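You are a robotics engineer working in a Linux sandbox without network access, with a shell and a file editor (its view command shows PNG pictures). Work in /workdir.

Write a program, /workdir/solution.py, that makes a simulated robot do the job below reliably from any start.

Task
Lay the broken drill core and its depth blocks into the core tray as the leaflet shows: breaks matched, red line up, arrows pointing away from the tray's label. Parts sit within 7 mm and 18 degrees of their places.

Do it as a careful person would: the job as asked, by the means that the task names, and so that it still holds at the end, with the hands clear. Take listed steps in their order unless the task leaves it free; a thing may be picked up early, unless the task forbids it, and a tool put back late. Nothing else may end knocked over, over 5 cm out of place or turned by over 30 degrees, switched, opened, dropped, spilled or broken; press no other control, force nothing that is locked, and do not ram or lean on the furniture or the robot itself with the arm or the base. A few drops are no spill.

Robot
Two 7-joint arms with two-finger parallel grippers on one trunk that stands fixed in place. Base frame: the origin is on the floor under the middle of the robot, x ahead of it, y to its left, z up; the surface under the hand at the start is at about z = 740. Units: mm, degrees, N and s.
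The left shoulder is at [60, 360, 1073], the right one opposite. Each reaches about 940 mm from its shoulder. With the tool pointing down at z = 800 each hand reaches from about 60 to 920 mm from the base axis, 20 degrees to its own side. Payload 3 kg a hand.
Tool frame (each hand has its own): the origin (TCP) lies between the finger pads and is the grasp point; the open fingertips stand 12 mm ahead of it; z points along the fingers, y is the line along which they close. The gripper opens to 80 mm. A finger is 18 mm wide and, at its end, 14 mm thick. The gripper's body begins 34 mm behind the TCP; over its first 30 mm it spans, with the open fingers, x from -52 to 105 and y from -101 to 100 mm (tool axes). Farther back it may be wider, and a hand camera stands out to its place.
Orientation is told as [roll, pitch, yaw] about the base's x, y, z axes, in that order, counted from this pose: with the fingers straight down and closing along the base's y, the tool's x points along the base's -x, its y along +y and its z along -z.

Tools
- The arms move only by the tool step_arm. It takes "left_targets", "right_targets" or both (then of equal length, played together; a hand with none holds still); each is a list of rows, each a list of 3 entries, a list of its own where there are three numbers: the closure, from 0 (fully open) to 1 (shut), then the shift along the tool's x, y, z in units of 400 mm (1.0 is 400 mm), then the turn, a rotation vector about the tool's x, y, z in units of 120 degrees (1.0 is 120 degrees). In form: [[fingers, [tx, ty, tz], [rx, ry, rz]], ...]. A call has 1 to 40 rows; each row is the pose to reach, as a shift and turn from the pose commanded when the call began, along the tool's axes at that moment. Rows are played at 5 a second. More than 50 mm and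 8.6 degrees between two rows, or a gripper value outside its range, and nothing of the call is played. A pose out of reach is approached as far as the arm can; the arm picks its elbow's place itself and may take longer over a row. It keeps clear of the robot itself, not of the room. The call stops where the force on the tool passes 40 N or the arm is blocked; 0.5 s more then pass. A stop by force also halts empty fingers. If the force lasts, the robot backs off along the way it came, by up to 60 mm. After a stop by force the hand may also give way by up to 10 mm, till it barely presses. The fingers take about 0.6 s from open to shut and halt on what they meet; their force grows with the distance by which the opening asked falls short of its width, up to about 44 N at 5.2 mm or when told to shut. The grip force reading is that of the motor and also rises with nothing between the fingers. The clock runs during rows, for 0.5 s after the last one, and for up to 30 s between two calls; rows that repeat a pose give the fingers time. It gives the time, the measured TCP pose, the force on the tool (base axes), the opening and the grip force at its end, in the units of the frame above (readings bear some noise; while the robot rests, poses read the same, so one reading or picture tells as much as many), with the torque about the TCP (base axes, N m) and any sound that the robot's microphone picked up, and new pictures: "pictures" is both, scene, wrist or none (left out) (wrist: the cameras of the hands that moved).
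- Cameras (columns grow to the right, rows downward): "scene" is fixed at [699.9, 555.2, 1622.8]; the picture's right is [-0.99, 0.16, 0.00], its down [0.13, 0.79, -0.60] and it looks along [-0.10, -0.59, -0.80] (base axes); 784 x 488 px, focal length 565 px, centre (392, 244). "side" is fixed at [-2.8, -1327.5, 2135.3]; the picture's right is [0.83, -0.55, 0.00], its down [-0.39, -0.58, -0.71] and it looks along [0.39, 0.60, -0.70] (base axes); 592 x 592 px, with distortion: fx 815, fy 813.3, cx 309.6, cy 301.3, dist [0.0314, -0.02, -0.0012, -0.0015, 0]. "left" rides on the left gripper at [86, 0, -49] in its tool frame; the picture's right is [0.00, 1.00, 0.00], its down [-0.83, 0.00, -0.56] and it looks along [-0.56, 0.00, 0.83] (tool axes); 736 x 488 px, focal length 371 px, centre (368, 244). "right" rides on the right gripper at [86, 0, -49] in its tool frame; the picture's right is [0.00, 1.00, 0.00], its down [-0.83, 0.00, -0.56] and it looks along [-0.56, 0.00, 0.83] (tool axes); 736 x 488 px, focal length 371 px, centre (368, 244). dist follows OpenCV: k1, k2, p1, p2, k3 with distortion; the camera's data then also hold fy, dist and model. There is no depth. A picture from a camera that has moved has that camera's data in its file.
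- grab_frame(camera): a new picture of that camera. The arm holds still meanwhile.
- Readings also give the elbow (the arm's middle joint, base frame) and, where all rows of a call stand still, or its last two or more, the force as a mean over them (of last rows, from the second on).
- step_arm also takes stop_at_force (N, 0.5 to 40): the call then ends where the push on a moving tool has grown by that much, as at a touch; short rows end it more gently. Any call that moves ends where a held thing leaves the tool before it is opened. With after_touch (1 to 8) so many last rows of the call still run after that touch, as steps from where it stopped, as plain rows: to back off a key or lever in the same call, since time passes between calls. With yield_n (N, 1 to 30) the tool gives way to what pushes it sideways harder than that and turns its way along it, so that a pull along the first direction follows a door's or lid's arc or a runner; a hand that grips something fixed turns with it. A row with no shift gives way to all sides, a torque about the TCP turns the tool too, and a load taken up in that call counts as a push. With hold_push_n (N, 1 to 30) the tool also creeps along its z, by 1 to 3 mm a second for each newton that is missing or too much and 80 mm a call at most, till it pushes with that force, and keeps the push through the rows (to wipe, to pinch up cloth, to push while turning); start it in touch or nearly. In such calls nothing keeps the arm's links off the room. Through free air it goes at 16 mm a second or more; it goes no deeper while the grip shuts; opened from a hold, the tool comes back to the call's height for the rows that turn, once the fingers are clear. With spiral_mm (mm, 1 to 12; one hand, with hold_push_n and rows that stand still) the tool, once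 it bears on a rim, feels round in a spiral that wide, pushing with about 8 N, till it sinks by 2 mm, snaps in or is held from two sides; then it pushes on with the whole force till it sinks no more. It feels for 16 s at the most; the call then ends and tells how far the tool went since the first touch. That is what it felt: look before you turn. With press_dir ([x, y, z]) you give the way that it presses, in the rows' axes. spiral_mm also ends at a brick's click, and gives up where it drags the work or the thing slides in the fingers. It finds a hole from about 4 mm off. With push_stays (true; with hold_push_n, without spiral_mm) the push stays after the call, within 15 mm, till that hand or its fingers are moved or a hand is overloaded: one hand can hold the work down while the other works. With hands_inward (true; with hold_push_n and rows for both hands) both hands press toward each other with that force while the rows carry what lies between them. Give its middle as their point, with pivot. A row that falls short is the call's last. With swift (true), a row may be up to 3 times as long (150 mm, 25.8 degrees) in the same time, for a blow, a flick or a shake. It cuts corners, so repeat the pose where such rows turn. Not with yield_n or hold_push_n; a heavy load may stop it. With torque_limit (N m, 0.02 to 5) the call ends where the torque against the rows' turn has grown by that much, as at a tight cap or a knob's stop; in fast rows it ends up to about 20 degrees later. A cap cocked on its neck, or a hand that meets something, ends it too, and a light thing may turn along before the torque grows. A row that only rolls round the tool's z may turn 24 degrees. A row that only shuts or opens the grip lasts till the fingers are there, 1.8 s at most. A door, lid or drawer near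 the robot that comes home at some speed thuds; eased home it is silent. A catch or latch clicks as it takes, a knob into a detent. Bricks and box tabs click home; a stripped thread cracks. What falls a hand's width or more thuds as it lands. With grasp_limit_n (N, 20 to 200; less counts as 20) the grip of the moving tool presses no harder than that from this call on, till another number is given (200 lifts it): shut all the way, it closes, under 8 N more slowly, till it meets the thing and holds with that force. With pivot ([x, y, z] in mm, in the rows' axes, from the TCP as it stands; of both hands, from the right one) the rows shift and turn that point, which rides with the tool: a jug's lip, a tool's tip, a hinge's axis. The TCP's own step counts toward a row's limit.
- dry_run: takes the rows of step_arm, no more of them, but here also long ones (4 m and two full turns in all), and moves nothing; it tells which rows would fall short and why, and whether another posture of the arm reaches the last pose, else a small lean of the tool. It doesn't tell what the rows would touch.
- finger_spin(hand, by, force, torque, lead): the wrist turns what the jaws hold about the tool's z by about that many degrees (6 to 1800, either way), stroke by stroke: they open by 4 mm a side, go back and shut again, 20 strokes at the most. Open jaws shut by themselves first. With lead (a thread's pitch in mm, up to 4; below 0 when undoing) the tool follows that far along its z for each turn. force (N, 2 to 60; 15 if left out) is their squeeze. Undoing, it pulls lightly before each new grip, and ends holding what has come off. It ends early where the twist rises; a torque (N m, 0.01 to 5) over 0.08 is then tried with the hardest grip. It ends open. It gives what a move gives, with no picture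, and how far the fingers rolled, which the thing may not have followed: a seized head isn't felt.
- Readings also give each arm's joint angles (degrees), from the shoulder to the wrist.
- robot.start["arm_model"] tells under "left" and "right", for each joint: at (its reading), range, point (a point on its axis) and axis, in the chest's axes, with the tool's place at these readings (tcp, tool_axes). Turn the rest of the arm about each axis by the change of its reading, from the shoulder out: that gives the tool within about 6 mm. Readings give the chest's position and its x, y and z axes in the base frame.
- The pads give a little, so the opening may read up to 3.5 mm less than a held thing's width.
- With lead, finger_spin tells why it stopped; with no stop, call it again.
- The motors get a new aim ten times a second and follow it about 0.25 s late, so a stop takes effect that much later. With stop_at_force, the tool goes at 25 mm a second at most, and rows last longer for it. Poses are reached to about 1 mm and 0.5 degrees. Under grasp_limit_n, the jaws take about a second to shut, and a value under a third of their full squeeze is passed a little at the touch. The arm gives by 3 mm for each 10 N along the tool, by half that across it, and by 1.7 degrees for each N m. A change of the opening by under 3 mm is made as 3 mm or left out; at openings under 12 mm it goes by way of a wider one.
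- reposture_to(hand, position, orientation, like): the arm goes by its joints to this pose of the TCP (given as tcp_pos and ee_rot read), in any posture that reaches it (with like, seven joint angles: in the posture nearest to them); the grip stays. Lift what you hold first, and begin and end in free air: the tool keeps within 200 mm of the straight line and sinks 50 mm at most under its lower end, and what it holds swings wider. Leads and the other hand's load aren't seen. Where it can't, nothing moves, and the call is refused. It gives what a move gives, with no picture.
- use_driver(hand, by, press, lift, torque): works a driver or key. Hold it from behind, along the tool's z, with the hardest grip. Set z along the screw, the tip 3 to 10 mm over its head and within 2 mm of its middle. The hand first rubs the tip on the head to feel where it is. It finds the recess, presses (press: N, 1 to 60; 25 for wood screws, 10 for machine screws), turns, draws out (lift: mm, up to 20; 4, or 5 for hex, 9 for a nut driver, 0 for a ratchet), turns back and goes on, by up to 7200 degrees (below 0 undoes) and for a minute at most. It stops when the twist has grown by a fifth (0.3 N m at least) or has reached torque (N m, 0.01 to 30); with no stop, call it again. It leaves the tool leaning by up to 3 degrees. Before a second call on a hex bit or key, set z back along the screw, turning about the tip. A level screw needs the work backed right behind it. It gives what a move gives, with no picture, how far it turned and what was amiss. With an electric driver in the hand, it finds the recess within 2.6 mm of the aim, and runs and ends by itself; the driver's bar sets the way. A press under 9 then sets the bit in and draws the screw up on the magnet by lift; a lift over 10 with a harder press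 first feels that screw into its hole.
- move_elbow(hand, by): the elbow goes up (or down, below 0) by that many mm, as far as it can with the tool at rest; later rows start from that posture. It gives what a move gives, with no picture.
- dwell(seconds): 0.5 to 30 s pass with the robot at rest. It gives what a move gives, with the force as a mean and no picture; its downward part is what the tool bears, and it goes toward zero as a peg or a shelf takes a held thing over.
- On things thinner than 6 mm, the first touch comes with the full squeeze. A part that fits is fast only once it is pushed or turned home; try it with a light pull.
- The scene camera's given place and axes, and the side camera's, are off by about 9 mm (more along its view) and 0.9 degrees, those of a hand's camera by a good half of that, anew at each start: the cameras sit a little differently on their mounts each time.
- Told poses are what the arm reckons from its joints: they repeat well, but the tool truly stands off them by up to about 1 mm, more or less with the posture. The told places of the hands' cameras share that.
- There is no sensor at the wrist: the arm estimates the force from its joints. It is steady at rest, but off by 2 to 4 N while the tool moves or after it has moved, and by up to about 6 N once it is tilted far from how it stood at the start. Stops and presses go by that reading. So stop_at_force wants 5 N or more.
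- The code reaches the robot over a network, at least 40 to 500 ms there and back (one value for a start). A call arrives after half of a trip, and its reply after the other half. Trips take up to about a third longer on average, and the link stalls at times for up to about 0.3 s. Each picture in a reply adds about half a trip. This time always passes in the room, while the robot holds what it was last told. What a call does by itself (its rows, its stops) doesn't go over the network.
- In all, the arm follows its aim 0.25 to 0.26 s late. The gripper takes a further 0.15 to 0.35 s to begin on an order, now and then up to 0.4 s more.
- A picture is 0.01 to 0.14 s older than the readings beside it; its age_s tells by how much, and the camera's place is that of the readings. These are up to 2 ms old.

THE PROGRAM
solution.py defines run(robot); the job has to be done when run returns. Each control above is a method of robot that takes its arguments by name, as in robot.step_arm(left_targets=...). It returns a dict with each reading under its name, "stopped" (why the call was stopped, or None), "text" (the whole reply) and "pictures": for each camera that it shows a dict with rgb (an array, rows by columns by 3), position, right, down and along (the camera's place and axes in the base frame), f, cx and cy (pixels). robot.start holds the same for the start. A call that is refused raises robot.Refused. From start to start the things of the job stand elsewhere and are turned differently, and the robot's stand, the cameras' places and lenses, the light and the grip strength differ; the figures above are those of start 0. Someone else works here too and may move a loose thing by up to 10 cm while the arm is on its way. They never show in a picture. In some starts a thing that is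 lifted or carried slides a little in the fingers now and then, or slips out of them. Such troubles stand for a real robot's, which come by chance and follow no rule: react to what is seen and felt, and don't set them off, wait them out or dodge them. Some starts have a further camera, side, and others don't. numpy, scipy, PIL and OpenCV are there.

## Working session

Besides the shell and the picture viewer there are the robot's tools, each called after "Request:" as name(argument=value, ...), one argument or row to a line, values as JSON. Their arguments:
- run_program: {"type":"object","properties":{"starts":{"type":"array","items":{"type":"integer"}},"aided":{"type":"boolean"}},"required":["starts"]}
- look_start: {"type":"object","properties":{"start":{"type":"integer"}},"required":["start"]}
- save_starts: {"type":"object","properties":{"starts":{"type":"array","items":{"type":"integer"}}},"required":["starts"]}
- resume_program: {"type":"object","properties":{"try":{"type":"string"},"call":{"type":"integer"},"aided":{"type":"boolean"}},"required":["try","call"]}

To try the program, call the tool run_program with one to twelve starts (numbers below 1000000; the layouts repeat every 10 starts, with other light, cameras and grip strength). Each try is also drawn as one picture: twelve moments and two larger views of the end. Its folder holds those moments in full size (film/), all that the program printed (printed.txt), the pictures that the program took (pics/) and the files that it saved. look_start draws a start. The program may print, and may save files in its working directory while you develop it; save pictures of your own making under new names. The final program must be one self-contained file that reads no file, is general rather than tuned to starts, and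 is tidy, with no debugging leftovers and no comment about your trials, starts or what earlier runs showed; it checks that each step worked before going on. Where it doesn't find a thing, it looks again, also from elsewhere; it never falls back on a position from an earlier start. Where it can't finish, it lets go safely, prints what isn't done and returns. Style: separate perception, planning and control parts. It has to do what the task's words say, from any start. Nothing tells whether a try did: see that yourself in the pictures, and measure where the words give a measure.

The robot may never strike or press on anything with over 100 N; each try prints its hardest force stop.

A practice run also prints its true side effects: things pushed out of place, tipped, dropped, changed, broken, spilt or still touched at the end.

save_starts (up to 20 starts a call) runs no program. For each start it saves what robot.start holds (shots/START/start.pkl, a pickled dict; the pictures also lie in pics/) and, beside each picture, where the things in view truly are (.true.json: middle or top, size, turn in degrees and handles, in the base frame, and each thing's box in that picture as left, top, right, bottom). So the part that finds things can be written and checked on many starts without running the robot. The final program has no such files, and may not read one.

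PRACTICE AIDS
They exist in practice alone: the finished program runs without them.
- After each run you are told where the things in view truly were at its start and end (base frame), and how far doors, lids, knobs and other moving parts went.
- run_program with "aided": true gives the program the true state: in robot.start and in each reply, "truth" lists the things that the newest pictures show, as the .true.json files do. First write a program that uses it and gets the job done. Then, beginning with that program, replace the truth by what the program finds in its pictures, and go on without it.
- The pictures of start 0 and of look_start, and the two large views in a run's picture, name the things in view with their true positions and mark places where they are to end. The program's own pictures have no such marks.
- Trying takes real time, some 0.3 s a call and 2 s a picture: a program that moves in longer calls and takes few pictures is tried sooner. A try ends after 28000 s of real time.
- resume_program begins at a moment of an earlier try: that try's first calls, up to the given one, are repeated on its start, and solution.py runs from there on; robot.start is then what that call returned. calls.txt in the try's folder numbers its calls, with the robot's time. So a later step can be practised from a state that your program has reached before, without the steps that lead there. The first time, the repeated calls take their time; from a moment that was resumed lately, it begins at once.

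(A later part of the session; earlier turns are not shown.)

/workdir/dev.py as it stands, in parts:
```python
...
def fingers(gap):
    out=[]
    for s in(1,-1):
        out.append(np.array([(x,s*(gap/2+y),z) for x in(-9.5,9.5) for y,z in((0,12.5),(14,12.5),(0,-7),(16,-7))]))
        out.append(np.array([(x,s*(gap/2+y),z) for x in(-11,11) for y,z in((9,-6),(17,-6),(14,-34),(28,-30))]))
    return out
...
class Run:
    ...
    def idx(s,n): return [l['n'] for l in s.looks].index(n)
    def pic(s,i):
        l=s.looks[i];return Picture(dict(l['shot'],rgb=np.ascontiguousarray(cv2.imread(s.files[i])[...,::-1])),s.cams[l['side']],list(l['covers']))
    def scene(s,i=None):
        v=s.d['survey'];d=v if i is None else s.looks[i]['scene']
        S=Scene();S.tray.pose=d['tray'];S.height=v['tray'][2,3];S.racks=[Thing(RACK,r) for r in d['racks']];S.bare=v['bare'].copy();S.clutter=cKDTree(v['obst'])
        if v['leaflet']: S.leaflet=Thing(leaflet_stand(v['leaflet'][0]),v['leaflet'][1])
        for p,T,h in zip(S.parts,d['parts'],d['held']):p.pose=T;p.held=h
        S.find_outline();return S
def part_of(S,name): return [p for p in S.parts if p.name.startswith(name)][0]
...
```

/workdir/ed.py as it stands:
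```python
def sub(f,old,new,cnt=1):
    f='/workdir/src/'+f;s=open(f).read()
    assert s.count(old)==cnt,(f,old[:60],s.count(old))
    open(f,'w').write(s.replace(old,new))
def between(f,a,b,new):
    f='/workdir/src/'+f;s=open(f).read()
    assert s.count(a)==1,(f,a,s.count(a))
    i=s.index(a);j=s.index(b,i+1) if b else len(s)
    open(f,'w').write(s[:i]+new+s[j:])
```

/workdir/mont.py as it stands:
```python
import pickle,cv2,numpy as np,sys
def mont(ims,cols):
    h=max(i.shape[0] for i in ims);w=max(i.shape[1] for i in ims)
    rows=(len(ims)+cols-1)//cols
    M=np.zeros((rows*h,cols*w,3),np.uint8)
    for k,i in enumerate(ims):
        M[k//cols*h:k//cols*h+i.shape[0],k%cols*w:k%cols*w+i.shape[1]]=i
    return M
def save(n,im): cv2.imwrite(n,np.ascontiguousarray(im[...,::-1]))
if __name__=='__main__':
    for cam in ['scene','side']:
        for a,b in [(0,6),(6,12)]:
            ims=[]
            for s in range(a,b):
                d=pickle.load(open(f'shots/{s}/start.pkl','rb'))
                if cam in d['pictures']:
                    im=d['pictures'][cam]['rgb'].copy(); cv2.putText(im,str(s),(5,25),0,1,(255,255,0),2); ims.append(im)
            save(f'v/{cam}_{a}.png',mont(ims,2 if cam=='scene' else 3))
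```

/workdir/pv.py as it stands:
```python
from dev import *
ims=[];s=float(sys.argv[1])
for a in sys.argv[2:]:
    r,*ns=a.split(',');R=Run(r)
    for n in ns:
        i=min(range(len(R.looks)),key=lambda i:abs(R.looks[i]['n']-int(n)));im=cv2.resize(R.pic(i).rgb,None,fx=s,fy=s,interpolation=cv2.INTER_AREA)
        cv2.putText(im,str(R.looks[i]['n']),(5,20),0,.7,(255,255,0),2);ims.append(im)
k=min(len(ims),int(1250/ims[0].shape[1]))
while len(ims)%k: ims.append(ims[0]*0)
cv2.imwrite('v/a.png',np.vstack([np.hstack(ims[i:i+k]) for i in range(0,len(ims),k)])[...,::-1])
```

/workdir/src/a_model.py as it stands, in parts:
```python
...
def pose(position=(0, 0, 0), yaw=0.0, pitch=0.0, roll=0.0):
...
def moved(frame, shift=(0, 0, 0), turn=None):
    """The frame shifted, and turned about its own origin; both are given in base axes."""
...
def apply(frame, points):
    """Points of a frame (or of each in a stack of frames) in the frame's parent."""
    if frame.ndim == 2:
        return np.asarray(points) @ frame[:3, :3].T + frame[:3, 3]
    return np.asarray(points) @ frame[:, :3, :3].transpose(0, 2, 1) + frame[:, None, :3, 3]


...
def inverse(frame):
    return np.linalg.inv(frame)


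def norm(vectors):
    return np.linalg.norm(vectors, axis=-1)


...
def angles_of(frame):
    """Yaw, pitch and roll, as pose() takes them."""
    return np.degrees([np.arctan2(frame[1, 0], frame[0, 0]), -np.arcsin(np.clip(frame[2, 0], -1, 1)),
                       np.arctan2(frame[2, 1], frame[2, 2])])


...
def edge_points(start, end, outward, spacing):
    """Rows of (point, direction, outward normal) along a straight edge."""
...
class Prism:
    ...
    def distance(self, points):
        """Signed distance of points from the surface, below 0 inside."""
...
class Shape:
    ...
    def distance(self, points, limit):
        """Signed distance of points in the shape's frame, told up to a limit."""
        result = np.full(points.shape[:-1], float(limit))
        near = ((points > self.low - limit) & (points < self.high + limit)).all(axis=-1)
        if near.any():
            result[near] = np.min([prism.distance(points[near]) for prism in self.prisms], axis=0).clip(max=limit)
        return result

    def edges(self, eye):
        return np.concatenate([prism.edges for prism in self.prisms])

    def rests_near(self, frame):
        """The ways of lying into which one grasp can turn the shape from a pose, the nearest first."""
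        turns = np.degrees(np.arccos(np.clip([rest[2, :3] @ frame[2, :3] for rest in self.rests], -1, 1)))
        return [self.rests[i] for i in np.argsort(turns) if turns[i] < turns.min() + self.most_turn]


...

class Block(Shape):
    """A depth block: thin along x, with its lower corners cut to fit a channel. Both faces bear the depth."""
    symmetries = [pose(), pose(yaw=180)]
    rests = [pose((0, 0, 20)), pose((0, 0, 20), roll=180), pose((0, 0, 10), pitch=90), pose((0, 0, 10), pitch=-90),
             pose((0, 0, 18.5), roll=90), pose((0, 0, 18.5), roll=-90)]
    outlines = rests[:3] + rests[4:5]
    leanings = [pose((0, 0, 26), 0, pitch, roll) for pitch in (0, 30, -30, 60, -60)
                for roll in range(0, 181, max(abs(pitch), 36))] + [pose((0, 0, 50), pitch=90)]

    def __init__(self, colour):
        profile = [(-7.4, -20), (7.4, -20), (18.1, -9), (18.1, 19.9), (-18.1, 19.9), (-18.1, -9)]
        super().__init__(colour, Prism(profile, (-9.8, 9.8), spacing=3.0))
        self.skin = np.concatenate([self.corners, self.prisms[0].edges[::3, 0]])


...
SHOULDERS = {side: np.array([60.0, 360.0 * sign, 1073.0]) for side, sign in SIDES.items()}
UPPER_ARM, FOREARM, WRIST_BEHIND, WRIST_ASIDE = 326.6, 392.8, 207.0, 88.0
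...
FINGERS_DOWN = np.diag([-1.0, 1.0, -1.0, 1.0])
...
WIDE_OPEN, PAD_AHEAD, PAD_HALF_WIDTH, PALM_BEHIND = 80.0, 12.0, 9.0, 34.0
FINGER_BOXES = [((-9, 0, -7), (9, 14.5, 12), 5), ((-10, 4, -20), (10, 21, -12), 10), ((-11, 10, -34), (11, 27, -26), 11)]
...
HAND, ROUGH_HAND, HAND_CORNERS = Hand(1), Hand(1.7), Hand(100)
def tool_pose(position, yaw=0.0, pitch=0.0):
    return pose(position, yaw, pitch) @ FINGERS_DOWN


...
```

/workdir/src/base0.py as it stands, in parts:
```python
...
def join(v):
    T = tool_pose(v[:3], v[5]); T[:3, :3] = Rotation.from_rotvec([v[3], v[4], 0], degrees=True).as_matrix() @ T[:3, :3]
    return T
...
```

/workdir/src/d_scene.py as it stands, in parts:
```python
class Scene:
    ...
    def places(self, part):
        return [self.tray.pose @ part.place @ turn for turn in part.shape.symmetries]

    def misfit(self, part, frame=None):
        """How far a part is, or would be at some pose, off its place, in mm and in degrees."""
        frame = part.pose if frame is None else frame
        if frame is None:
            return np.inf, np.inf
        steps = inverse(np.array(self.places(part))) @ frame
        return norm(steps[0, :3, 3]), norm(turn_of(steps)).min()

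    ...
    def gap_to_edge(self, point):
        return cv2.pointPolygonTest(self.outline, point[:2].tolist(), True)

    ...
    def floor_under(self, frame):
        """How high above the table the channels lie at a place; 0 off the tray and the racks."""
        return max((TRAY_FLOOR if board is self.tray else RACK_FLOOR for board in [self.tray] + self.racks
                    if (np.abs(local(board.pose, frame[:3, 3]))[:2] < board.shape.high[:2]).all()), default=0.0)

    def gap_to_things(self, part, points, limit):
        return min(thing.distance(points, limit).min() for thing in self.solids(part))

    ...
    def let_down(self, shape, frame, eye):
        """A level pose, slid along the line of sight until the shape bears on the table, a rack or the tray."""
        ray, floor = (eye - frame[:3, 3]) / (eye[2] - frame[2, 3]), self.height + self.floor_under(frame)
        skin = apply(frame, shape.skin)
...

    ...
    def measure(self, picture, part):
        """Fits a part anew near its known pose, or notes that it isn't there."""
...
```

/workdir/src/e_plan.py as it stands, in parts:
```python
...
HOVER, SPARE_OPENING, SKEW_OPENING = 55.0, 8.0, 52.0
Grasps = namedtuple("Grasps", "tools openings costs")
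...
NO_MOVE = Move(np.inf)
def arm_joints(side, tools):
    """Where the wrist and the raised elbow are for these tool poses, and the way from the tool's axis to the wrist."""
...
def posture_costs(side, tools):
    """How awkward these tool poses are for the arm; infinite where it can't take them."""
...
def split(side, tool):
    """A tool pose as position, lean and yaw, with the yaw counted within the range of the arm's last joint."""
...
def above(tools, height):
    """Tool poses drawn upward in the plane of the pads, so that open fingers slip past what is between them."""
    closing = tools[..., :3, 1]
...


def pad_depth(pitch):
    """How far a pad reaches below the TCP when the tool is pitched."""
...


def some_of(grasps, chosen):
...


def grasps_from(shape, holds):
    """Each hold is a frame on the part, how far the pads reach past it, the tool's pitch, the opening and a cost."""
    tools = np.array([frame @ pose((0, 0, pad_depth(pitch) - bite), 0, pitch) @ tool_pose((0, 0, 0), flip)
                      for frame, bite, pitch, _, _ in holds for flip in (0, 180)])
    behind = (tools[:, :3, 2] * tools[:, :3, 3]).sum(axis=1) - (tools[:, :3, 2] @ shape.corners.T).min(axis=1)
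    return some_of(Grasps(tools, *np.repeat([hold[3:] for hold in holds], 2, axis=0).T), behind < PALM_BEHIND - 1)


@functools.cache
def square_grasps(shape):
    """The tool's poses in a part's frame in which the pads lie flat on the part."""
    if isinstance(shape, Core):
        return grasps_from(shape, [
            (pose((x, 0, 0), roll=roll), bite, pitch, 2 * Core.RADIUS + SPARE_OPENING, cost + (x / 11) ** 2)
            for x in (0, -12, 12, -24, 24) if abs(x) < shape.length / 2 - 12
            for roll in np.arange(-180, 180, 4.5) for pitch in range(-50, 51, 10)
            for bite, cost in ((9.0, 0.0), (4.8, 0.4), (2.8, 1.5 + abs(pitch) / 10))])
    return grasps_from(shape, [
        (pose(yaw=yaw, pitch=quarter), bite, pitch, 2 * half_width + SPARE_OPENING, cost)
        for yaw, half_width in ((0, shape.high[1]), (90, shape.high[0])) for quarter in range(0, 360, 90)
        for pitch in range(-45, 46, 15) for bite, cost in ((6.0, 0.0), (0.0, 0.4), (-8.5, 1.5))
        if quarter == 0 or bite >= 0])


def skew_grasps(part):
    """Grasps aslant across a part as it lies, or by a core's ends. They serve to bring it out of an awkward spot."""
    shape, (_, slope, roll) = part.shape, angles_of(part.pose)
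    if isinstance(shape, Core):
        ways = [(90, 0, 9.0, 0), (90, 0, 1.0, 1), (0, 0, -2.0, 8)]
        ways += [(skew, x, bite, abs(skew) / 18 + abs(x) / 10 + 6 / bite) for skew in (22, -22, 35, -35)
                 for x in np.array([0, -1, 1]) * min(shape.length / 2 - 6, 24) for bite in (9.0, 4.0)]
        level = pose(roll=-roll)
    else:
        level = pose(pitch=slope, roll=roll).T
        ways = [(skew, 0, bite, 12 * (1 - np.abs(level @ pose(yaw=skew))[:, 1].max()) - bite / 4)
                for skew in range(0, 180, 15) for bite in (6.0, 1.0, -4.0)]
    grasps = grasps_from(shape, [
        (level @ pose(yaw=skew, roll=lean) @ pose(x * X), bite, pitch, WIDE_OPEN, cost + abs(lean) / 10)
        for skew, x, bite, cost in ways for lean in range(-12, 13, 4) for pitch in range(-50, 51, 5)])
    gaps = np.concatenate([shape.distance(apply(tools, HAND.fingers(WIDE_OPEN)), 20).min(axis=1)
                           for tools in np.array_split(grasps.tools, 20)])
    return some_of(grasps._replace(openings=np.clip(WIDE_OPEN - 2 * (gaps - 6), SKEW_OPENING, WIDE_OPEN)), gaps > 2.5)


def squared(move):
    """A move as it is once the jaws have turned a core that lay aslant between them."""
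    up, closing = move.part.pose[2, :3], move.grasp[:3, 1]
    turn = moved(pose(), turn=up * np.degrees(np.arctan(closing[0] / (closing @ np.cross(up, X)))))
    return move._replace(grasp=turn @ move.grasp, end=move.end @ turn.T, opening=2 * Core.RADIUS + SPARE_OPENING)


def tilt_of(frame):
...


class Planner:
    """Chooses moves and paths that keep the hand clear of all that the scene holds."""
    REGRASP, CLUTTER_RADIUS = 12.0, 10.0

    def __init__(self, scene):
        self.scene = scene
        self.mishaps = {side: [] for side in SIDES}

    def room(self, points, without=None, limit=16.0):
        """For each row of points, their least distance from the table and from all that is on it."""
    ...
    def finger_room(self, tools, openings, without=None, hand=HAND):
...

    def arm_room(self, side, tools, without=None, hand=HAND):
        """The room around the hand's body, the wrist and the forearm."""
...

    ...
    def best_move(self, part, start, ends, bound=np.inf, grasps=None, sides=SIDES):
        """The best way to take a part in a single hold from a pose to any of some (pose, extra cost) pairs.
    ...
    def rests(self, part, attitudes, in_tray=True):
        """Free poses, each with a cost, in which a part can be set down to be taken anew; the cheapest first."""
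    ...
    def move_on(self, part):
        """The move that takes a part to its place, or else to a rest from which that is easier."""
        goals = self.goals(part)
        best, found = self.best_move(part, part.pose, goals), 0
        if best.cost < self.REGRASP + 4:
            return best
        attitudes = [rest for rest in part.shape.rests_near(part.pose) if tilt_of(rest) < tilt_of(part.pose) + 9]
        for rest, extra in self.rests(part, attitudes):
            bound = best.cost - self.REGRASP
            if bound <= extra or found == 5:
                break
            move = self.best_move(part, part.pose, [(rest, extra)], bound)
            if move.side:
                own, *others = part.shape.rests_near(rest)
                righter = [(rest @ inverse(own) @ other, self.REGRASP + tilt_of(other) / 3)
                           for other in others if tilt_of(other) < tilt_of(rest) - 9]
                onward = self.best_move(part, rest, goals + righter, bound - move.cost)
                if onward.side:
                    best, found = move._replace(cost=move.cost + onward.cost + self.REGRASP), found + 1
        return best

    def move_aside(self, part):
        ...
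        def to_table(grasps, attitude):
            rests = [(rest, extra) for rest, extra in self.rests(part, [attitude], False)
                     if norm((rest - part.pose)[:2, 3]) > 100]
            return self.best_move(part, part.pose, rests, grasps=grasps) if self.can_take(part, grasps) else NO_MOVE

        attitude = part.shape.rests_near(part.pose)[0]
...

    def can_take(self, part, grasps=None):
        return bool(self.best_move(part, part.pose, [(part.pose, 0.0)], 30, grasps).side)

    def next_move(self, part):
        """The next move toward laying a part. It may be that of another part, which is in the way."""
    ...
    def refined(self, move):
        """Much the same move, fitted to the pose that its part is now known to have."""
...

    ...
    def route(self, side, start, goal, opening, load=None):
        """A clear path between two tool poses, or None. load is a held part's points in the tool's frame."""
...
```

View /workdir/runs/016_start9/film.png

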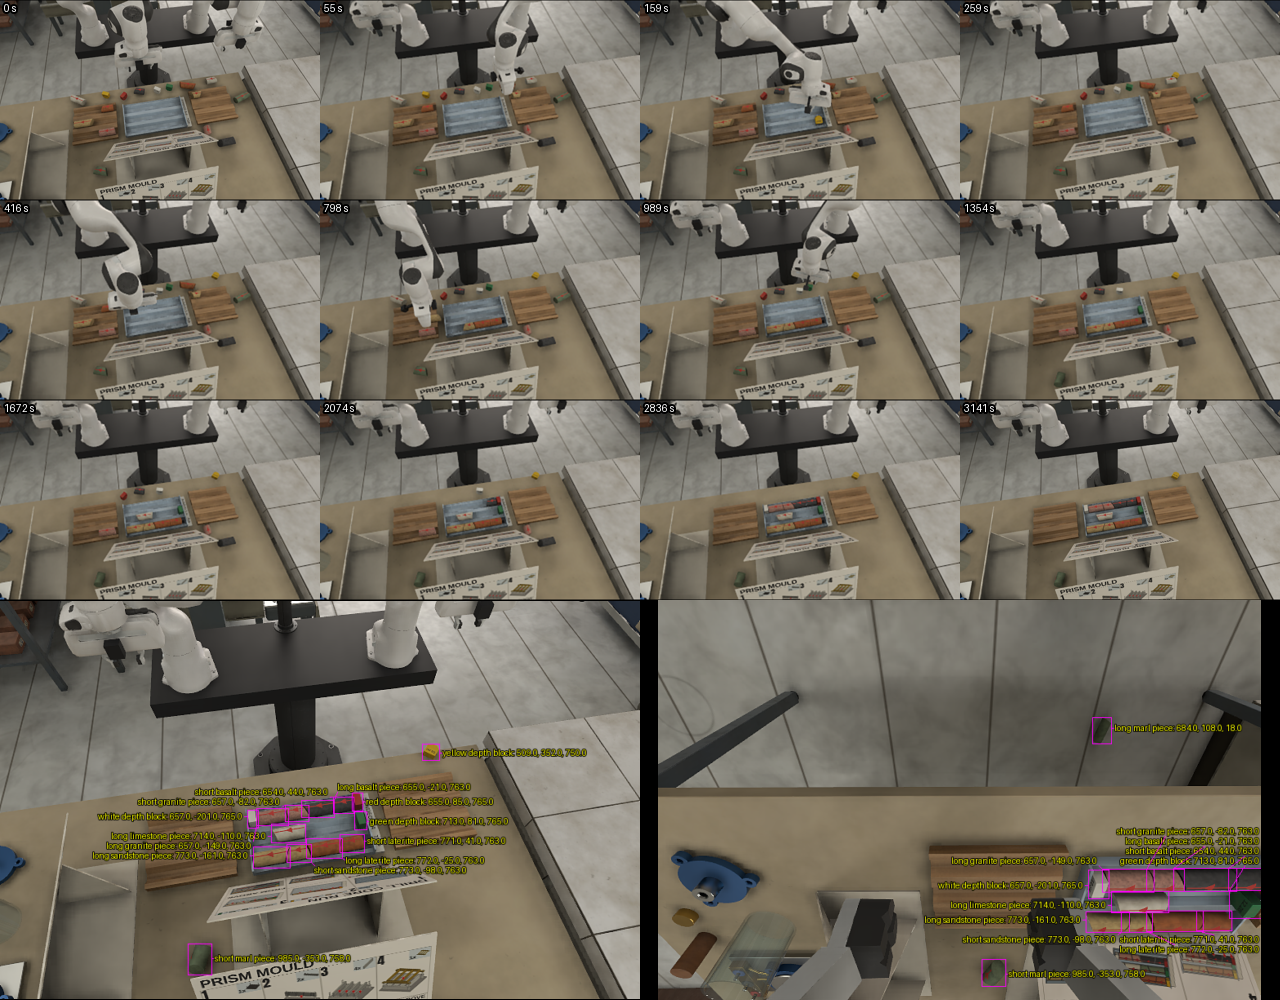

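```bash
cd /workdir && cat t17.py t18.py | head -80; grep -h "plan " runs/014_start1[0-8]/log.txt runs/015_*/log.txt | grep REST | cut -c1-150 | head -60
```

```text
from dev import *
R=Run('012_start9');i=R.idx(260);S=R.scene(i);p=part_of(S,'short marl');p0=p.pose
P=Planner(S);rng=np.random.default_rng(0)
for k in range(8):
    p.pose=moved(p0,rng.normal(0,1.5,3)*[1,1,0]*(k>0),rng.normal(0,1)*Z*(k>0))
    t=time.time();m=P.next_move(p)
    if not m.side: print('none',p.pose[:3,3]);continue
    T=p.pose@m.grasp;print('%.1f'%m.cost,m.side,m.opening,'%.1fs'%(time.time()-t),m.grasp[:3,3],split('right',T),UPPER_ARM+FOREARM-norm(arm_joints('right',T[None])[0]-SHOULDERS['right']),P.arm_room('right',T[None],p),P.refined(m).cost,end=' ')
    print(P.route('right',tool_pose((340,-430,1060)),above(T,55),80) is not None,end=' ')
    m=squared(m);p.pose=None;print(m.grasp[:3,1],m.grasp[:3,3],P.route('right',moved(T,55*Z),moved(m.end@m.grasp,55*Z),36,apply(inverse(m.grasp),p.shape.skin)) is not None)
from dev import *
R=Run('016_start9');i=R.idx(461);S=R.scene(i);p=part_of(S,'short marl');P=Planner(S);S.measure(R.pic(i),p)
print(S.leaflet.pose[:3,3],S.leaflet.shape.low,S.leaflet.shape.high)
def poses(t,y,pi,r):
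    T=np.tile(np.eye(4),(len(y),1,1));T[:,:3,:3]=Rotation.from_euler('ZYX',np.column_stack([y,pi,r]),degrees=True).as_matrix();T[:,:3,3]=t;return T
rng=np.random.default_rng(0);N=100000;out=[]
c=p.shape.corners;lines=[np.linspace(c[a],c[b],60) for a,b in((0,36),(18,54))]
for it in range(12):
    par=np.column_stack([rng.uniform(-50,-10,N),rng.uniform(0,30,N),rng.uniform(-20,20,N),rng.uniform(-15,15,N),rng.uniform(30,70,N),rng.uniform(3,16,N)])
    s,x,y,l,pi,b=par.T;o=0*s
    G=poses(0,s,o,l)@poses(np.column_stack([x,y,pad_depth(pi)-b]),o,pi,o)@FINGERS_DOWN
    T=p.pose@G;slack=UPPER_ARM+FOREARM-norm(arm_joints('right',T)[0]-SHOULDERS['right'])
    ok=slack>2;par,G,T,slack=par[ok],G[ok],T[ok],slack[ok]
    I=inverse(G);ov=np.min([((np.abs(apply(I,L))[...,::2]<(9,12)).all(-1)).mean(1)*norm(L[0]-L[-1]) for L in lines],0)
    ok=ov>3;par,G,T,slack,ov=par[ok],G[ok],T[ok],slack[ok],ov[ok]
    own=p.shape.distance(apply(G,HAND.fingers(80.)),6).min(1);ok=own>2;par,G,T,slack,own,ov=par[ok],G[ok],T[ok],slack[ok],own[ok],ov[ok]
    fr=P.finger_room(T,80.,p);ar=np.minimum(P.arm_room('right',T,p),P.arm_room('right',above(T,55),p));ok=(fr>1)&(ar>2)
    out+=[np.r_[par[k],slack[k],ov[k],own[k],fr[k],ar[k],split('right',T[k]),posture_costs('right',T[k:k+1])] for k in np.flatnonzero(ok)]
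out=np.array(out);print(len(out));print('skew x y lean pitch bite | slack overlap own fr ar')
np.set_printoptions(precision=0,linewidth=200)
for sl,a in((2,2),(6,2),(6,6),(4,5)):
    o=out[(out[:,6]>sl)&(out[:,10]>a)];print(sl,a,len(o));print(o[np.argsort(-o[:,7])[:6]].round())
 95   188   plan short sandstone piece left 20.1 open 44 lift 0.0 REST [540.  -12.  758.1][ 0. -0.  0.] 5.6s
202   444   plan short limestone piece left 16.8 open 44 lift 0.0 REST [ 556.  -240.   758.1][ 0. -0.  0.] 8.9s
284   647   plan short granite piece left 20.7 open 44 lift 0.0 REST [ 552.  -240.   758.1][180.  -0.   0.] 1.3s
 93   215   plan short sandstone piece left 20.9 open 44 lift 0.0 REST [ 532.  -124.   758.6][-135.   -0.    0.] 5.2s
193   487   plan short limestone piece left 16.6 open 44 lift 0.0 REST [552.   24.  758.6][180.  -0.   0.] 5.2s
 80   168   plan long laterite piece left 21.2 open 44 lift 0.0 REST [592.   48.  757.7][ 0. -0.  0.] 6.3s
249   603   plan short granite piece left 25.9 open 44 lift 0.0 REST [ 604.  -188.   757.7][ 0. -0.  0.] 1.2s
270   657   plan short granite piece right 92.6 open 44 lift 0.0 REST [ 604.  -244.   757.7][  0.  -0. -90.] 8.8s
281   692   plan short granite piece right 62.5 open 44 lift 0.0 REST [ 604.  -244.   757.7][  0.  -0. -54.] 7.6s
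293   724   plan short granite piece right 27.5 open 44 lift 1.4 REST [ 604.  -244.   757.7][  0.  -0. -18.] 2.5s
 77   180   plan short laterite piece right 21.5 open 44 lift 0.0 REST [ 604. -168.  758.][180.  -0.   0.] 4.1s
110   257   plan long laterite piece left 25.8 open 44 lift 0.0 REST [604. -88. 758.][ 0. -0.  0.] 9.7s
142   336   plan short sandstone piece left 29.6 open 44 lift 0.0 REST [ 604. -168.  758.][ 0. -0.  0.] 2.1s
276   646   plan long basalt piece left 3.5 open 44 lift 0.0 REST [ 604. -168.  758.][ 0. -0.  0.] 1.5s
287   673   plan white depth block left 2.0 open 45 lift 0.0 REST [604. -64. 760.][ 0. -0.  0.] 0.4s
305   711   plan short basalt piece right 10.1 open 80 lift 0.0 REST [604.  24. 758.][ 0. -0.  0.] 3.0s
122   256   plan short laterite piece right 20.7 open 44 lift 0.0 REST [ 556.  -232.   757.4][180.  -0.   0.] 3.4s
124   262   plan short laterite piece right 107.6 open 44 lift 0.0 REST [ 556.  -336.   757.4][ 180.   -0. -108.] 21.2s
127   284   plan short laterite piece right 28.8 open 44 lift 0.0 REST [ 556.  -284.   757.4][180.  -0. -18.] 2.9s
152   338   plan long laterite piece left 24.6 open 44 lift 0.0 REST [ 556.  -232.   757.4][ 0. -0.  0.] 6.9s
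236   540   plan short marl piece right 11.2 open 80 lift 0.0 REST [ 552.  -156.   757.4][180.  -0.   0.] 1.7s
285   656   plan short limestone piece left 19.5 open 44 lift 0.0 REST [ 552.  -156.   757.4][ 0. -0.  0.] 2.1s
322   741   plan yellow depth block left 2.3 open 28 lift 0.0 REST [ 552.  -104.   759.4][ 0. -0.  0.] 0.5s
 66   157   plan short laterite piece right 24.5 open 44 lift 0.0 REST [544.  308.  757.8][45. -0.  0.] 7.6s
106   255   plan long laterite piece left 20.9 open 44 lift 0.0 REST [536.  292.  757.8][ 0. -0.  0.] 23.7s
264   649   plan short granite piece left 15.4 open 44 lift 0.0 REST [552.  -84.  757.8][180.  -0.   0.] 2.9s
273   674   plan short granite piece left 15.4 open 44 lift 0.0 REST [552.  -84.  757.8][ 0. -0.  0.] 2.6s
170   412   plan short limestone piece left 14.8 open 44 lift 0.0 REST [ 556. -188.  758.][ 0. -0.  0.] 10.8s
148   333   plan short marl piece right 22.1 open 80 lift 0.0 REST [552.   72.  757.9][180.  -0.   0.] 1.6s
214   492   plan long basalt piece left 72.4 open 44 lift 0.0 REST [544.  204.  757.9][ 0. -0. 54.] 6.0s
226   524   plan long basalt piece left 27.2 open 44 lift 1.4 REST [540.  128.  757.9][ 0. -0. 18.] 3.6s
```

```bash
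cd /workdir && cp -r src src_bak2 && cat > e1.py <<'E'
from ed import *
sub('a_model.py','''             pose((0, 0, 18.5), roll=90), pose((0, 0, 18.5), roll=-90)]
    outlines = rests[:3] + rests[4:5]
''','''             *(pose((0, 0, z), roll=sign * roll) for z, roll in ((18.5, 90), (19.5, 46)) for sign in (1, -1))]
    outlines = rests[:3] + rests[4::2]
''')
between('e_plan.py','''    return grasps_from(shape, [
        (pose(yaw=yaw, pitch=quarter)''','def skew_grasps','''    return grasps_from(shape, [
        (pose(z * Z, yaw, quarter), bite, pitch, 2 * half_width + SPARE_OPENING, cost + z / 4)
        for yaw, half_width in ((0, shape.high[1]), (90, shape.high[0]))
        for quarter, z in ((0, 0), (180, 0), (90, 0), (-90, 0), (90, 9), (-90, 9)) for pitch in range(-50, 51, 5)
        for bite, cost in ((6.0, 0.0), (0.0, 0.4), (-8.5, 1.5)) if quarter == 0 or bite >= 0])


''')
sub('e_plan.py','''class Planner:
''','''def short_of(rest, start, shape):
    """The pose in which a part is let go for a rest. One hold can't make a quarter turn, so it tips the last bit."""
    axis = np.cross(rest[2, :3], start[2, :3])
    end = rest @ moved(pose(), turn=-15 * axis * (norm(axis) > 0.95))
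    return moved(end, (apply(rest, shape.corners)[:, 2].min() - apply(end, shape.corners)[:, 2].min()) * Z)


class Planner:
''')
sub('e_plan.py','''            move = self.best_move(part, part.pose, [(rest, extra)], bound)
''','''            move = self.best_move(part, part.pose, [(short_of(rest, part.pose, part.shape), extra)], bound)
''')
sub('e_plan.py','''                righter = [(rest @ inverse(own) @ other, self.REGRASP + tilt_of(other) / 3)
                           for other in others if tilt_of(other) < tilt_of(rest) - 9]
''','''                righter = [(short_of(rest @ inverse(own) @ pose(yaw=yaw) @ other, rest, part.shape),
                            self.REGRASP + tilt_of(other) / 3)
                           for other in others if tilt_of(other) < tilt_of(rest) - 9 for yaw in (0,)]
''')
E
python e1.py && cat > sim.py <<'E'
# offline planner simulator: tumbled parts
from dev import *
RUNS=['014_start10','016_start21','014_start12','016_start23','012_start4','016_start25','015_start16','015_start17','015_start18','016_start9']
def fresh(k):
    R=Run(RUNS[k]);S=R.scene()
    for i in range(20,40):
        for p,T in zip(S.parts,R.looks[i]['scene']['parts']):
            if p.pose is None: p.pose=T
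    return S
def settle(S,p,T):
    if S.misfit(p,T)[0]<1: return T
    r=p.shape.rests_near(T)[0];yaw=angles_of(T@inverse(r))[0]
    return pose((T[0,3],T[1,3],S.height+S.floor_under(T)),yaw)@r
def play(S,p,verbose=False,n=9):
    P=Planner(S);out=[];t=time.time()
    for k in range(n):
        m=P.next_move(p)
        if not m.side: out.append('NONE');break
        m.part.pose=settle(S,m.part,m.end)
        out.append('%s%s%.0f%s'%('' if m.part is p else '*',m.side[0].upper() if m.skew else m.side[0],m.cost,'' if S.misfit(m.part)[0]<1 else '(%.0f,%.0f t%.0f)'%(*m.part.pose[:2,3],tilt_of(m.part.pose))))
        if S.misfit(p)[0]<1: break
    return S.misfit(p)[0]<1,' '.join(out),time.time()-t
if __name__=='__main__':
    rng=np.random.default_rng(int(sys.argv[1]));kind=sys.argv[2];bad=0
    for k in range(10):
      for rep in range(int(sys.argv[3])):
        S=fresh(k);idx=[i for i,p in enumerate(S.parts) if isinstance(p.shape,Block)==(kind!='core')]
        i=rng.choice(idx);p=S.parts[i]
        for q in S.parts[:i]: q.pose=S.places(q)[0]
        a,b=p.pose[:3,3],S.places(p)[0][:3,3]
        if kind=='core': att=p.shape.rests[rng.integers(20)] if rng.random()<.6 else pose((0,0,p.shape.length/2),0,90,rng.uniform(0,360))
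        else: att=p.shape.rests[rng.choice([1,2,3,2,3,4,5,6])]
        for _ in range(300):
            c=a+(b-a)*rng.random()+rng.normal(0,25,3);c[2]=S.height
            T=pose(c,rng.uniform(0,360))@att
            if kind=='table' and S.floor_under(T): continue
            T=S.let_down(p.shape,T,T[:3,3]+300*Z)
            if S.gap_to_edge(c)>15 and S.gap_to_things(p,apply(T,p.shape.skin),5)>(-1.6 if S.floor_under(T) else 1): break
        p.pose=T;ok,s,dt=play(S,p);bad+=not ok
        print(k,p.name[:12],T[:3,3].round(),angles_of(T).round(),'OK' if ok else 'FAIL',s,'%.0fs'%dt,flush=True)
    print('bad',bad)
E
(timeout 560 python sim.py 0 table 1 > o0.txt 2>&1 &) ; timeout 560 python sim.py 1 any 1 > o1.txt 2>&1; sleep 5; cat o0.txt o1.txt
```

```text
0 white depth  [ 506. -168.  758.] [63. -0. 90.] OK r20(552,-348 t0) r0 1s
1 yellow depth [628. -63. 758.] [175.  -0. -90.] OK r19(707,-59 t0) l2 1s
2 red depth bl [ 587. -131.  760.] [-136.   -0.   46.] OK r17(560,-264 t0) r0 0s
3 yellow depth [ 589. -195.  760.] [-151.   -0.  180.] OK r83(604,-188 t90) r24(592,48 t0) r3 5s
4 white depth  [ 595. -230.  750.] [-98. -90.   0.] OK R46(548,220 t90) l20(556,64 t0) r0 1s
5 white depth  [ 570. -151.  759.] [-139.   -0.   46.] OK r16(552,-272 t0) r0 0s
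6 red depth bl [ 572. -226.  760.] [155.  -0. 180.] OK r75(536,-40 t90) l11 1s
7 white depth  [ 565. -264.  759.] [-69.  -0.  46.] OK r16(556,-216 t0) r0 0s
8 yellow depth [600. -43. 750.] [ -8. -90.   0.] OK L46(544,320 t90) l21(714,30 t0) l2 2s
9 red depth bl [590. -73. 758.] [-176.   -0.  -90.] OK r20(540,248 t0) l0 0s
bad 0
0 green depth  [ 715. -166.  766.] [152. -90.   0.] OK r21(657,-305 t0) r0 1s
1 green depth  [677.  46. 777.] [-166.   -0.  -90.] OK r17(707,-59 t0) l0 0s
2 white depth  [ 594. -117.  750.] [175. -90.   0.] OK l78(532,-124 t90) r20(556,-72 t0) r0 4s
3 yellow depth [766. -28. 767.] [58. -0. 46.] OK r7 0s
4 green depth  [703. -16. 775.] [-139.   -0.   46.] OK l3 0s
5 white depth  [549.  19. 759.] [-129.   -0.   46.] OK r16(552,-272 t0) r0 0s
6 white depth  [ 608. -273.  758.] [-176.   -0.  -90.] OK R46(536,-40 t90) l20(536,-40 t0) r0 1s
7 white depth  [ 579. -249.  758.] [ 69.  -0. -90.] OK r20(564,-204 t0) r0 0s
8 red depth bl [ 593. -126.  758.] [-44.  -0. -90.] OK l21(544,180 t0) l0 1s
9 green depth  [587.  69. 750.] [-13.  90.   0.] OK r22(657,-60 t0) l0 0s
bad 0
```

```bash
cd /workdir && cat > e2.py <<'E'
from ed import *
sub('e_plan.py','''                righter = [(short_of(rest @ inverse(own) @ pose(yaw=yaw) @ other, rest, part.shape),
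                            self.REGRASP + tilt_of(other) / 3)
                           for other in others if tilt_of(other) < tilt_of(rest) - 9 for yaw in (0,)]
''','''                righter = [(short_of(rest @ inverse(own) @ other, rest, part.shape), self.REGRASP + tilt_of(other) / 3)
                           for other in others if tilt_of(other) < tilt_of(rest) - 9]
''')
between('a_model.py','''    def edges(self, eye):
        towards''','class Block','''    def flank(self, angle, spacing=3.0):
        """Edge points along the core, at an angle in radians from y toward z."""
        normal, prism = np.array([0, np.cos(angle), np.sin(angle)]), self.prisms[0]
        start, end = (self.RADIUS * normal + x * X for x in prism.ends + prism.slopes * self.RADIUS * normal[1])
        return edge_points(start, end, normal, spacing)

    def edges(self, eye):
        towards, aside = np.arctan2(eye[2], eye[1]), np.arccos(self.RADIUS / max(norm(eye[1:]), self.RADIUS))
        return np.concatenate([self.prisms[0].edges, self.flank(towards - aside), self.flank(towards + aside)])


''')
between('e_plan.py','def skew_grasps','def squared','''def between_pads(tools, points):
    """For each tool pose, how many of some points the pads close on."""
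    (x_low, _, z_low), (x_high, _, z_high), _ = FINGER_BOXES[0]
    x, _, z = np.moveaxis(apply(inverse(tools), points), -1, 0)
    return ((x_low < x) & (x < x_high) & (z_low < z) & (z < z_high)).sum(axis=1)


def skew_grasps(part):
    """Grasps aslant across a part as it lies, or by a core's ends. They serve to bring it out of an awkward spot."""
    def spread(ways):
        return grasps_from(shape, [
            (level @ pose(yaw=skew, roll=lean) @ pose(x * X), bite, pitch, WIDE_OPEN, cost + abs(lean) / 10)
            for skew, x, bite, cost in ways for lean in range(-12, 13, 4) for pitch in range(-50, 51, 5)])

    shape, (_, slope, roll) = part.shape, angles_of(part.pose)
    if isinstance(shape, Core):
        level = pose(roll=-roll)
        aslant = spread((sign * skew, x, bite, skew / 18 + abs(x) / 10) for skew in (20, 26, 32) for sign in (1, -1)
                        for x in (0, 8, -8, 14, -14, 19, -19, 24, -24) for bite in (4.0, 8.0, 12.0))
        contacts = np.min([between_pads(aslant.tools, shape.flank(np.radians(side - roll), 1.0)[:, 0])
                           for side in (0, 180)], axis=0)
        aslant = some_of(aslant._replace(costs=aslant.costs + 30 / contacts.clip(1)), contacts > 6)
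        grasps = Grasps(*map(np.concatenate, zip(aslant, spread([(90, 0, 9.0, 0), (90, 0, 1.0, 1), (0, 0, -2.0, 8)]))))
    else:
        level = pose(pitch=slope, roll=roll).T
        grasps = spread((skew, 0, bite, 12 * (1 - np.abs(level @ pose(yaw=skew))[:, 1].max()) - bite / 4)
                        for skew in range(0, 180, 15) for bite in (6.0, 1.0, -4.0))
    gaps = np.concatenate([shape.distance(apply(tools, HAND.fingers(WIDE_OPEN)), 20).min(axis=1)
                           for tools in np.array_split(grasps.tools, 50)])
    return some_of(grasps._replace(openings=np.clip(WIDE_OPEN - 2 * (gaps - 6), SKEW_OPENING, WIDE_OPEN)), gaps > 2.5)


''')
between('e_plan.py','def grasps_from','@functools.cache','''def grasps_from(shape, holds):
    """Each hold is a frame on the part, how far the pads reach past it, the tool's pitch, the opening and a cost."""
    tools = np.array([frame @ pose((0, 0, pad_depth(pitch) - bite), 0, pitch) for frame, bite, pitch, _, _ in holds])
    tools = (tools[:, None] @ [FINGERS_DOWN, pose(yaw=180) @ FINGERS_DOWN]).reshape(-1, 4, 4)
    behind = (tools[:, :3, 2] * tools[:, :3, 3]).sum(axis=1) - (tools[:, :3, 2] @ shape.corners.T).min(axis=1)
    return some_of(Grasps(tools, *np.repeat([hold[3:] for hold in holds], 2, axis=0).T), behind < PALM_BEHIND - 1)


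''')
sub('e_plan.py','''            return self.best_move(part, part.pose, rests, grasps=grasps) if self.can_take(part, grasps) else NO_MOVE
''','''            return self.best_move(part, part.pose, rests if self.can_take(part, grasps, 60) else [], grasps=grasps)
''')
sub('e_plan.py','''    def can_take(self, part, grasps=None):
        return bool(self.best_move(part, part.pose, [(part.pose, 0.0)], 30, grasps).side)
''','''    def can_take(self, part, grasps=None, bound=30):
        return bool(self.best_move(part, part.pose, [(part.pose, 0.0)], bound, grasps).side)
''')
E
python e2.py; cat > t17.py <<'E'
from dev import *
R=Run('016_start9');i=R.idx(461);S=R.scene(i);p=part_of(S,'short marl');S.measure(R.pic(i),p);p0=p.pose;print(p0[:3,3],angles_of(p0))
P=Planner(S);rng=np.random.default_rng(0)
for k in range(8):
    p.pose=moved(p0,rng.normal(0,1.5,3)*[1,1,0]*(k>0),rng.normal(0,1)*Z*(k>0))
    t=time.time();m=P.next_move(p)
    if not m.side: print('none',p.pose[:3,3]);continue
    T=p.pose@m.grasp;roll=angles_of(p.pose)[2]
    print('%.1f'%m.cost,m.side,m.opening,'%.1fs'%(time.time()-t),m.grasp[:3,3],m.grasp[:3,1],'ov',[between_pads(m.grasp[None],p.shape.flank(np.radians(s-roll),1.)[:,0])[0].item() for s in(0,180)],split('right',T).round(),UPPER_ARM+FOREARM-norm(arm_joints('right',T[None])[0]-SHOULDERS['right']),P.arm_room('right',T[None],p),'%.1f'%P.refined(m).cost,end=' ')
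    print(P.route('right',tool_pose((340,-430,1060)),above(T,55),80) is not None,end=' ')
    m=squared(m);p.pose=None;print(m.grasp[:3,3],P.route('right',moved(T,55*Z),moved(m.end@m.grasp,55*Z),36,apply(inverse(m.grasp),p.shape.skin)) is not None)
E
python t17.py
```

```text
[ 951.02 -346.71  757.99] [-108.98    0.      0.55]
23.7 right 76.5275406877989 1.6s [ 15.87 -10.4    6.69] [0.53 0.85 0.06] ov [7, 21] [ 936. -358.  765.   29.  -41. -139.] [6.82] [7.34] 20.6 True [19.  -0.4  6.6] True
23.6 right 76.5275406877989 1.4s [ 15.87 -10.4    6.69] [0.53 0.85 0.06] ov [7, 21] [ 935. -358.  765.   30.  -40. -138.] [6.61] [7.34] 20.6 True [19.  -0.4  6.6] True
23.2 right 76.63103704973004 1.4s [11.39 -8.14  6.62] [0.52 0.84 0.13] ov [9, 23] [ 939. -357.  765.   27.  -43. -137.] [7.09] [4.69] 20.1 True [14.   -0.86  6.55] True
21.3 right 72.54298751146715 1.5s [16.66 -9.12  6.87] [0.43 0.89 0.13] ov [8, 21] [ 933. -360.  765.   27.  -37. -132.] [6.33] [12.05] 18.2 True [19.   -0.89  6.79] True
23.2 right 76.63103704973004 1.4s [11.39 -8.14  6.62] [0.52 0.84 0.13] ov [9, 23] [ 939. -355.  765.   28.  -42. -136.] [6.14] [5.01] 20.2 True [14.   -0.86  6.55] True
23.7 right 76.5275406877989 1.4s [ 15.87 -10.4    6.69] [0.53 0.85 0.06] ov [7, 21] [ 936. -356.  765.   29.  -41. -139.] [6.74] [7.34] 20.6 True [19.  -0.4  6.6] True
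24.0 right 76.5275406877989 1.4s [ 15.87 -10.4    6.69] [0.53 0.85 0.06] ov [7, 21] [ 937. -358.  765.   29.  -41. -140.] [6.5] [7.07] 20.9 True [19.  -0.4  6.6] True
23.5 right 76.5275406877989 1.5s [ 15.87 -10.4    6.69] [0.53 0.85 0.06] ov [7, 21] [ 935. -358.  765.   29.  -41. -139.] [7.65] [7.34] 20.4 True [19.  -0.4  6.6] True
```

```bash
cd /workdir && cat > t18.py <<'E'
from dev import *
R=Run('016_start9');i=R.idx(461);S=R.scene(i);p=part_of(S,'short marl');P=Planner(S);S.measure(R.pic(i),p)
print(S.leaflet.pose[:3,3],S.leaflet.shape.low,S.leaflet.shape.high)
def poses(t,y,pi,r):
    T=np.tile(np.eye(4),(len(y),1,1));T[:,:3,:3]=Rotation.from_euler('ZYX',np.column_stack([y,pi,r]),degrees=True).as_matrix();T[:,:3,3]=t;return T
rng=np.random.default_rng(0);N=100000;out=[]
lines=[np.linspace((-18,y,0),(21.8,y,0),41) for y in(18,-18)]
for it in range(24):
    par=np.column_stack([rng.uniform(-50,0,N),rng.uniform(-10,30,N),rng.uniform(-20,20,N),rng.uniform(-25,25,N),rng.uniform(0,65,N),rng.uniform(3,16,N)])
    s,x,y,l,pi,b=par.T;o=0*s
    G=poses(0,s,o,l)@poses(np.column_stack([x,y,pad_depth(pi)-b]),o,pi,o)@FINGERS_DOWN
    T=p.pose@G;slack=UPPER_ARM+FOREARM-norm(arm_joints('right',T)[0]-SHOULDERS['right'])
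    ok=slack>1;par,G,T,slack=par[ok],G[ok],T[ok],slack[ok]
    ov=np.min([between_pads(G,L) for L in lines],0)
    ok=ov>2;par,G,T,slack,ov=par[ok],G[ok],T[ok],slack[ok],ov[ok]
    own=p.shape.distance(apply(G,HAND.fingers(80.)),6).min(1);ok=own>2;par,G,T,slack,own,ov=par[ok],G[ok],T[ok],slack[ok],own[ok],ov[ok]
    fr=P.finger_room(T,80.,p);ar=np.minimum(P.arm_room('right',T,p),P.arm_room('right',above(T,55),p));ok=(fr>1)&(ar>0)
    out+=[np.r_[par[k],slack[k],ov[k],own[k],fr[k],ar[k],split('right',T[k]),posture_costs('right',T[k:k+1])] for k in np.flatnonzero(ok)]
out=np.array(out);print(len(out));print('skew x y lean pitch bite | slack overlap own fr ar')
np.set_printoptions(precision=0,linewidth=200)
for sl,a in((1,0),(2,2),(6,2),(6,6),(4,5)):
    o=out[(out[:,6]>sl)&(out[:,10]>a)];print(sl,a,len(o));print(o[np.argsort(-o[:,7])[:6]].round())
E
python t18.py; grep -n -A14 "plan short marl" runs/016_start9/log.txt | cut -c1-190 | head -50; python pv.py .8 016_start9,461,466
```

```text
[823.81 -59.77 739.99] [-202.    0.    0.] [222.   167.43 290.  ]
671
skew x y lean pitch bite | slack overlap own fr ar
1 0 671
[[ -30.    9.   -3.    4.   52.   10.    1.   14.    6.    3.    2.  942. -350.  762.   31.  -42. -137.   inf]
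 [ -37.    9.   -1.   -3.   55.    9.    2.   13.    5.    6.    0.  943. -351.  763.   32.  -45. -147.   inf]
 [ -34.    7.   -6.   -3.   54.    7.    2.   13.    2.    9.    0.  942. -347.  766.   34.  -43. -145.   inf]
 [ -34.   12.   -1.    2.   50.   14.    2.   13.    6.    2.    1.  941. -353.  759.   29.  -41. -142.   inf]
 [ -31.    7.   -7.   -0.   52.    5.    1.   12.    3.   12.    1.  941. -346.  767.   34.  -41. -140.   inf]
 [ -32.    9.   -5.   -0.   58.    6.    3.   12.    4.   12.    1.  941. -348.  766.   36.  -46. -141.   inf]]
2 2 238
[[ -32.    9.   -6.   -1.   56.    7.    3.   12.    2.   10.    2.  940. -348.  765.   35.  -43. -141.   inf]
 [ -28.   12.   -6.    5.   50.   10.    3.   11.    3.    1.    3.  938. -350.  761.   31.  -40. -134.   inf]
 [ -34.   13.   -3.   -2.   52.   11.    2.   11.    4.    5.    2.  939. -352.  762.   33.  -41. -144.   inf]
 [ -30.   10.   -5.    5.   49.    7.    2.   10.    4.    6.    2.  940. -349.  765.   30.  -40. -136.   inf]
 [ -32.   13.   -1.    3.   51.   11.    2.   10.    6.    3.    3.  940. -353.  761.   30.  -41. -139.   inf]
 [ -31.   12.   -5.    0.   53.    9.    3.   10.    3.    8.    3.  938. -351.  763.   33.  -41. -140.   inf]]
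6 2 20
[[ -35.   10.   -6.   -3.   57.    3.    6.    7.    2.   13.    3.  939. -348.  769.   35.  -46. -145.   inf]
 [ -29.   13.   -8.    3.   53.    5.    6.    6.    2.    9.    5.  936. -349.  766.   34.  -41. -136.    7.]
 [ -34.   13.   -6.   -1.   53.    6.    6.    5.    2.   12.    2.  937. -350.  767.   32.  -42. -143.    8.]
 [ -33.   11.   -3.    3.   53.    4.    6.    5.    5.   11.    2.  940. -351.  768.   31.  -44. -141.    8.]
 [ -33.   13.   -5.    2.   55.    6.    7.    5.    3.   10.    3.  937. -351.  766.   33.  -44. -141.    8.]
 [ -35.   20.   -6.   -1.   49.   13.    8.    4.    2.    5.    4.  932. -354.  760.   30.  -40. -144.    8.]]
6 6 2
[[ -30.   15.   -4.    4.   51.    7.    6.    4.    4.    7.    6.  936. -353.  765.   32.  -41. -137.    8.]
 [ -30.   17.   -4.    6.   47.    9.    6.    3.    5.    2.    6.  936. -355.  763.   28.  -39. -136.    7.]]
4 5 14
[[ -29.   13.   -8.    3.   53.    5.    6.    6.    2.    9.    5.  936. -349.  766.   34.  -41. -136.    7.]
 [ -28.   20.   -7.    3.   47.   12.    5.    5.    3.    2.    6.  932. -355.  760.   30.  -37. -135.   inf]
 [ -34.   15.   -1.   -0.   51.   10.    4.    5.    6.    8.    5.  938. -355.  763.   31.  -41. -143.   inf]
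 [ -26.   16.   -7.    7.   45.    8.    4.    4.    3.    2.    8.  934. -353.  763.   28.  -36. -132.   inf]
 [ -27.   16.   -5.    7.   47.    8.    5.    4.    5.    2.    9.  935. -354.  763.   29.  -38. -132.   inf]
 [ -31.   15.   -6.   -1.   52.    5.    5.    4.    2.   12.    6.  936. -351.  767.   34.  -40. -140.   inf]]
254:454  1269   plan short marl piece right 19.6 open 78 lift 0.0 REST [556. 104. 758.][180.  -0.   0.] 1.0s
255-461  1289    measure short marl piece [ 951.  -346.7  758. ][-109.     0.     0.5] ERR [ 0.6 -1.  -0. ] 0 scores [10.7 10.7 10.7]
256-461  1289   refined short marl piece right 17.3 open 78 lift 0.0 REST [556. 104. 758.][180.  -0.   0.] 0.4s
257-463  1296    ! stopped in row 1 (right hand): the held thing left the tool; the commanded pose is now the []
258-464  1298    grip r 0 gap 0.0 [ 934.5 -358.6  768.5] yaw -139 tilt 50 lean 4 F [ 3.5 -1.1  0.8]
259-465  1300    grip r 78 gap 77.5 [ 934.5 -358.6  768.5] yaw -139 tilt 50 lean 4 F [ 3.6 -1.2  0.8]
260-466  1302   SEARCHED short marl piece True
261-466  1302   plan NO MOVE
262-466  1302 INSPECT
263-469  1311    tray True [714. -58. 740.][-89.4  -0.    0. ]
264-469  1311    measure short sandstone piece PLACE [ 0.4  1.1 -0.1][-0.5  0.   1.6] ERR [ 0.5  0.5 -0. ] -1 tilt 1 scores [9.9 9.9 9.9]
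265-469  1311    measure long sandstone piece PLACE [ 0.5 -0.1 -0.1][ 0.1  0.  -1.9] ERR [ 0.  -0.8 -0. ] -0 scores [9.4 9.4 9.4]
266-474  1325    tray True [713.7 -58.1 740. ][-89.3  -0.    0. ]
267-474  1325    measure short laterite piece PLACE [ 0.8  0.1 -0. ][-0.4  0.  -0.6] ERR [-0.4  0.6 -0. ] 0 scores [9.2 9.6 9.6]
268-474  1325    measure long laterite piece PLACE [-0.3  0.1 -0. ][-0.   0.  -1.6] ERR [-0.6 -0.6 -0. ] -0 tilt 1 scores [10. 10. 10.]
```

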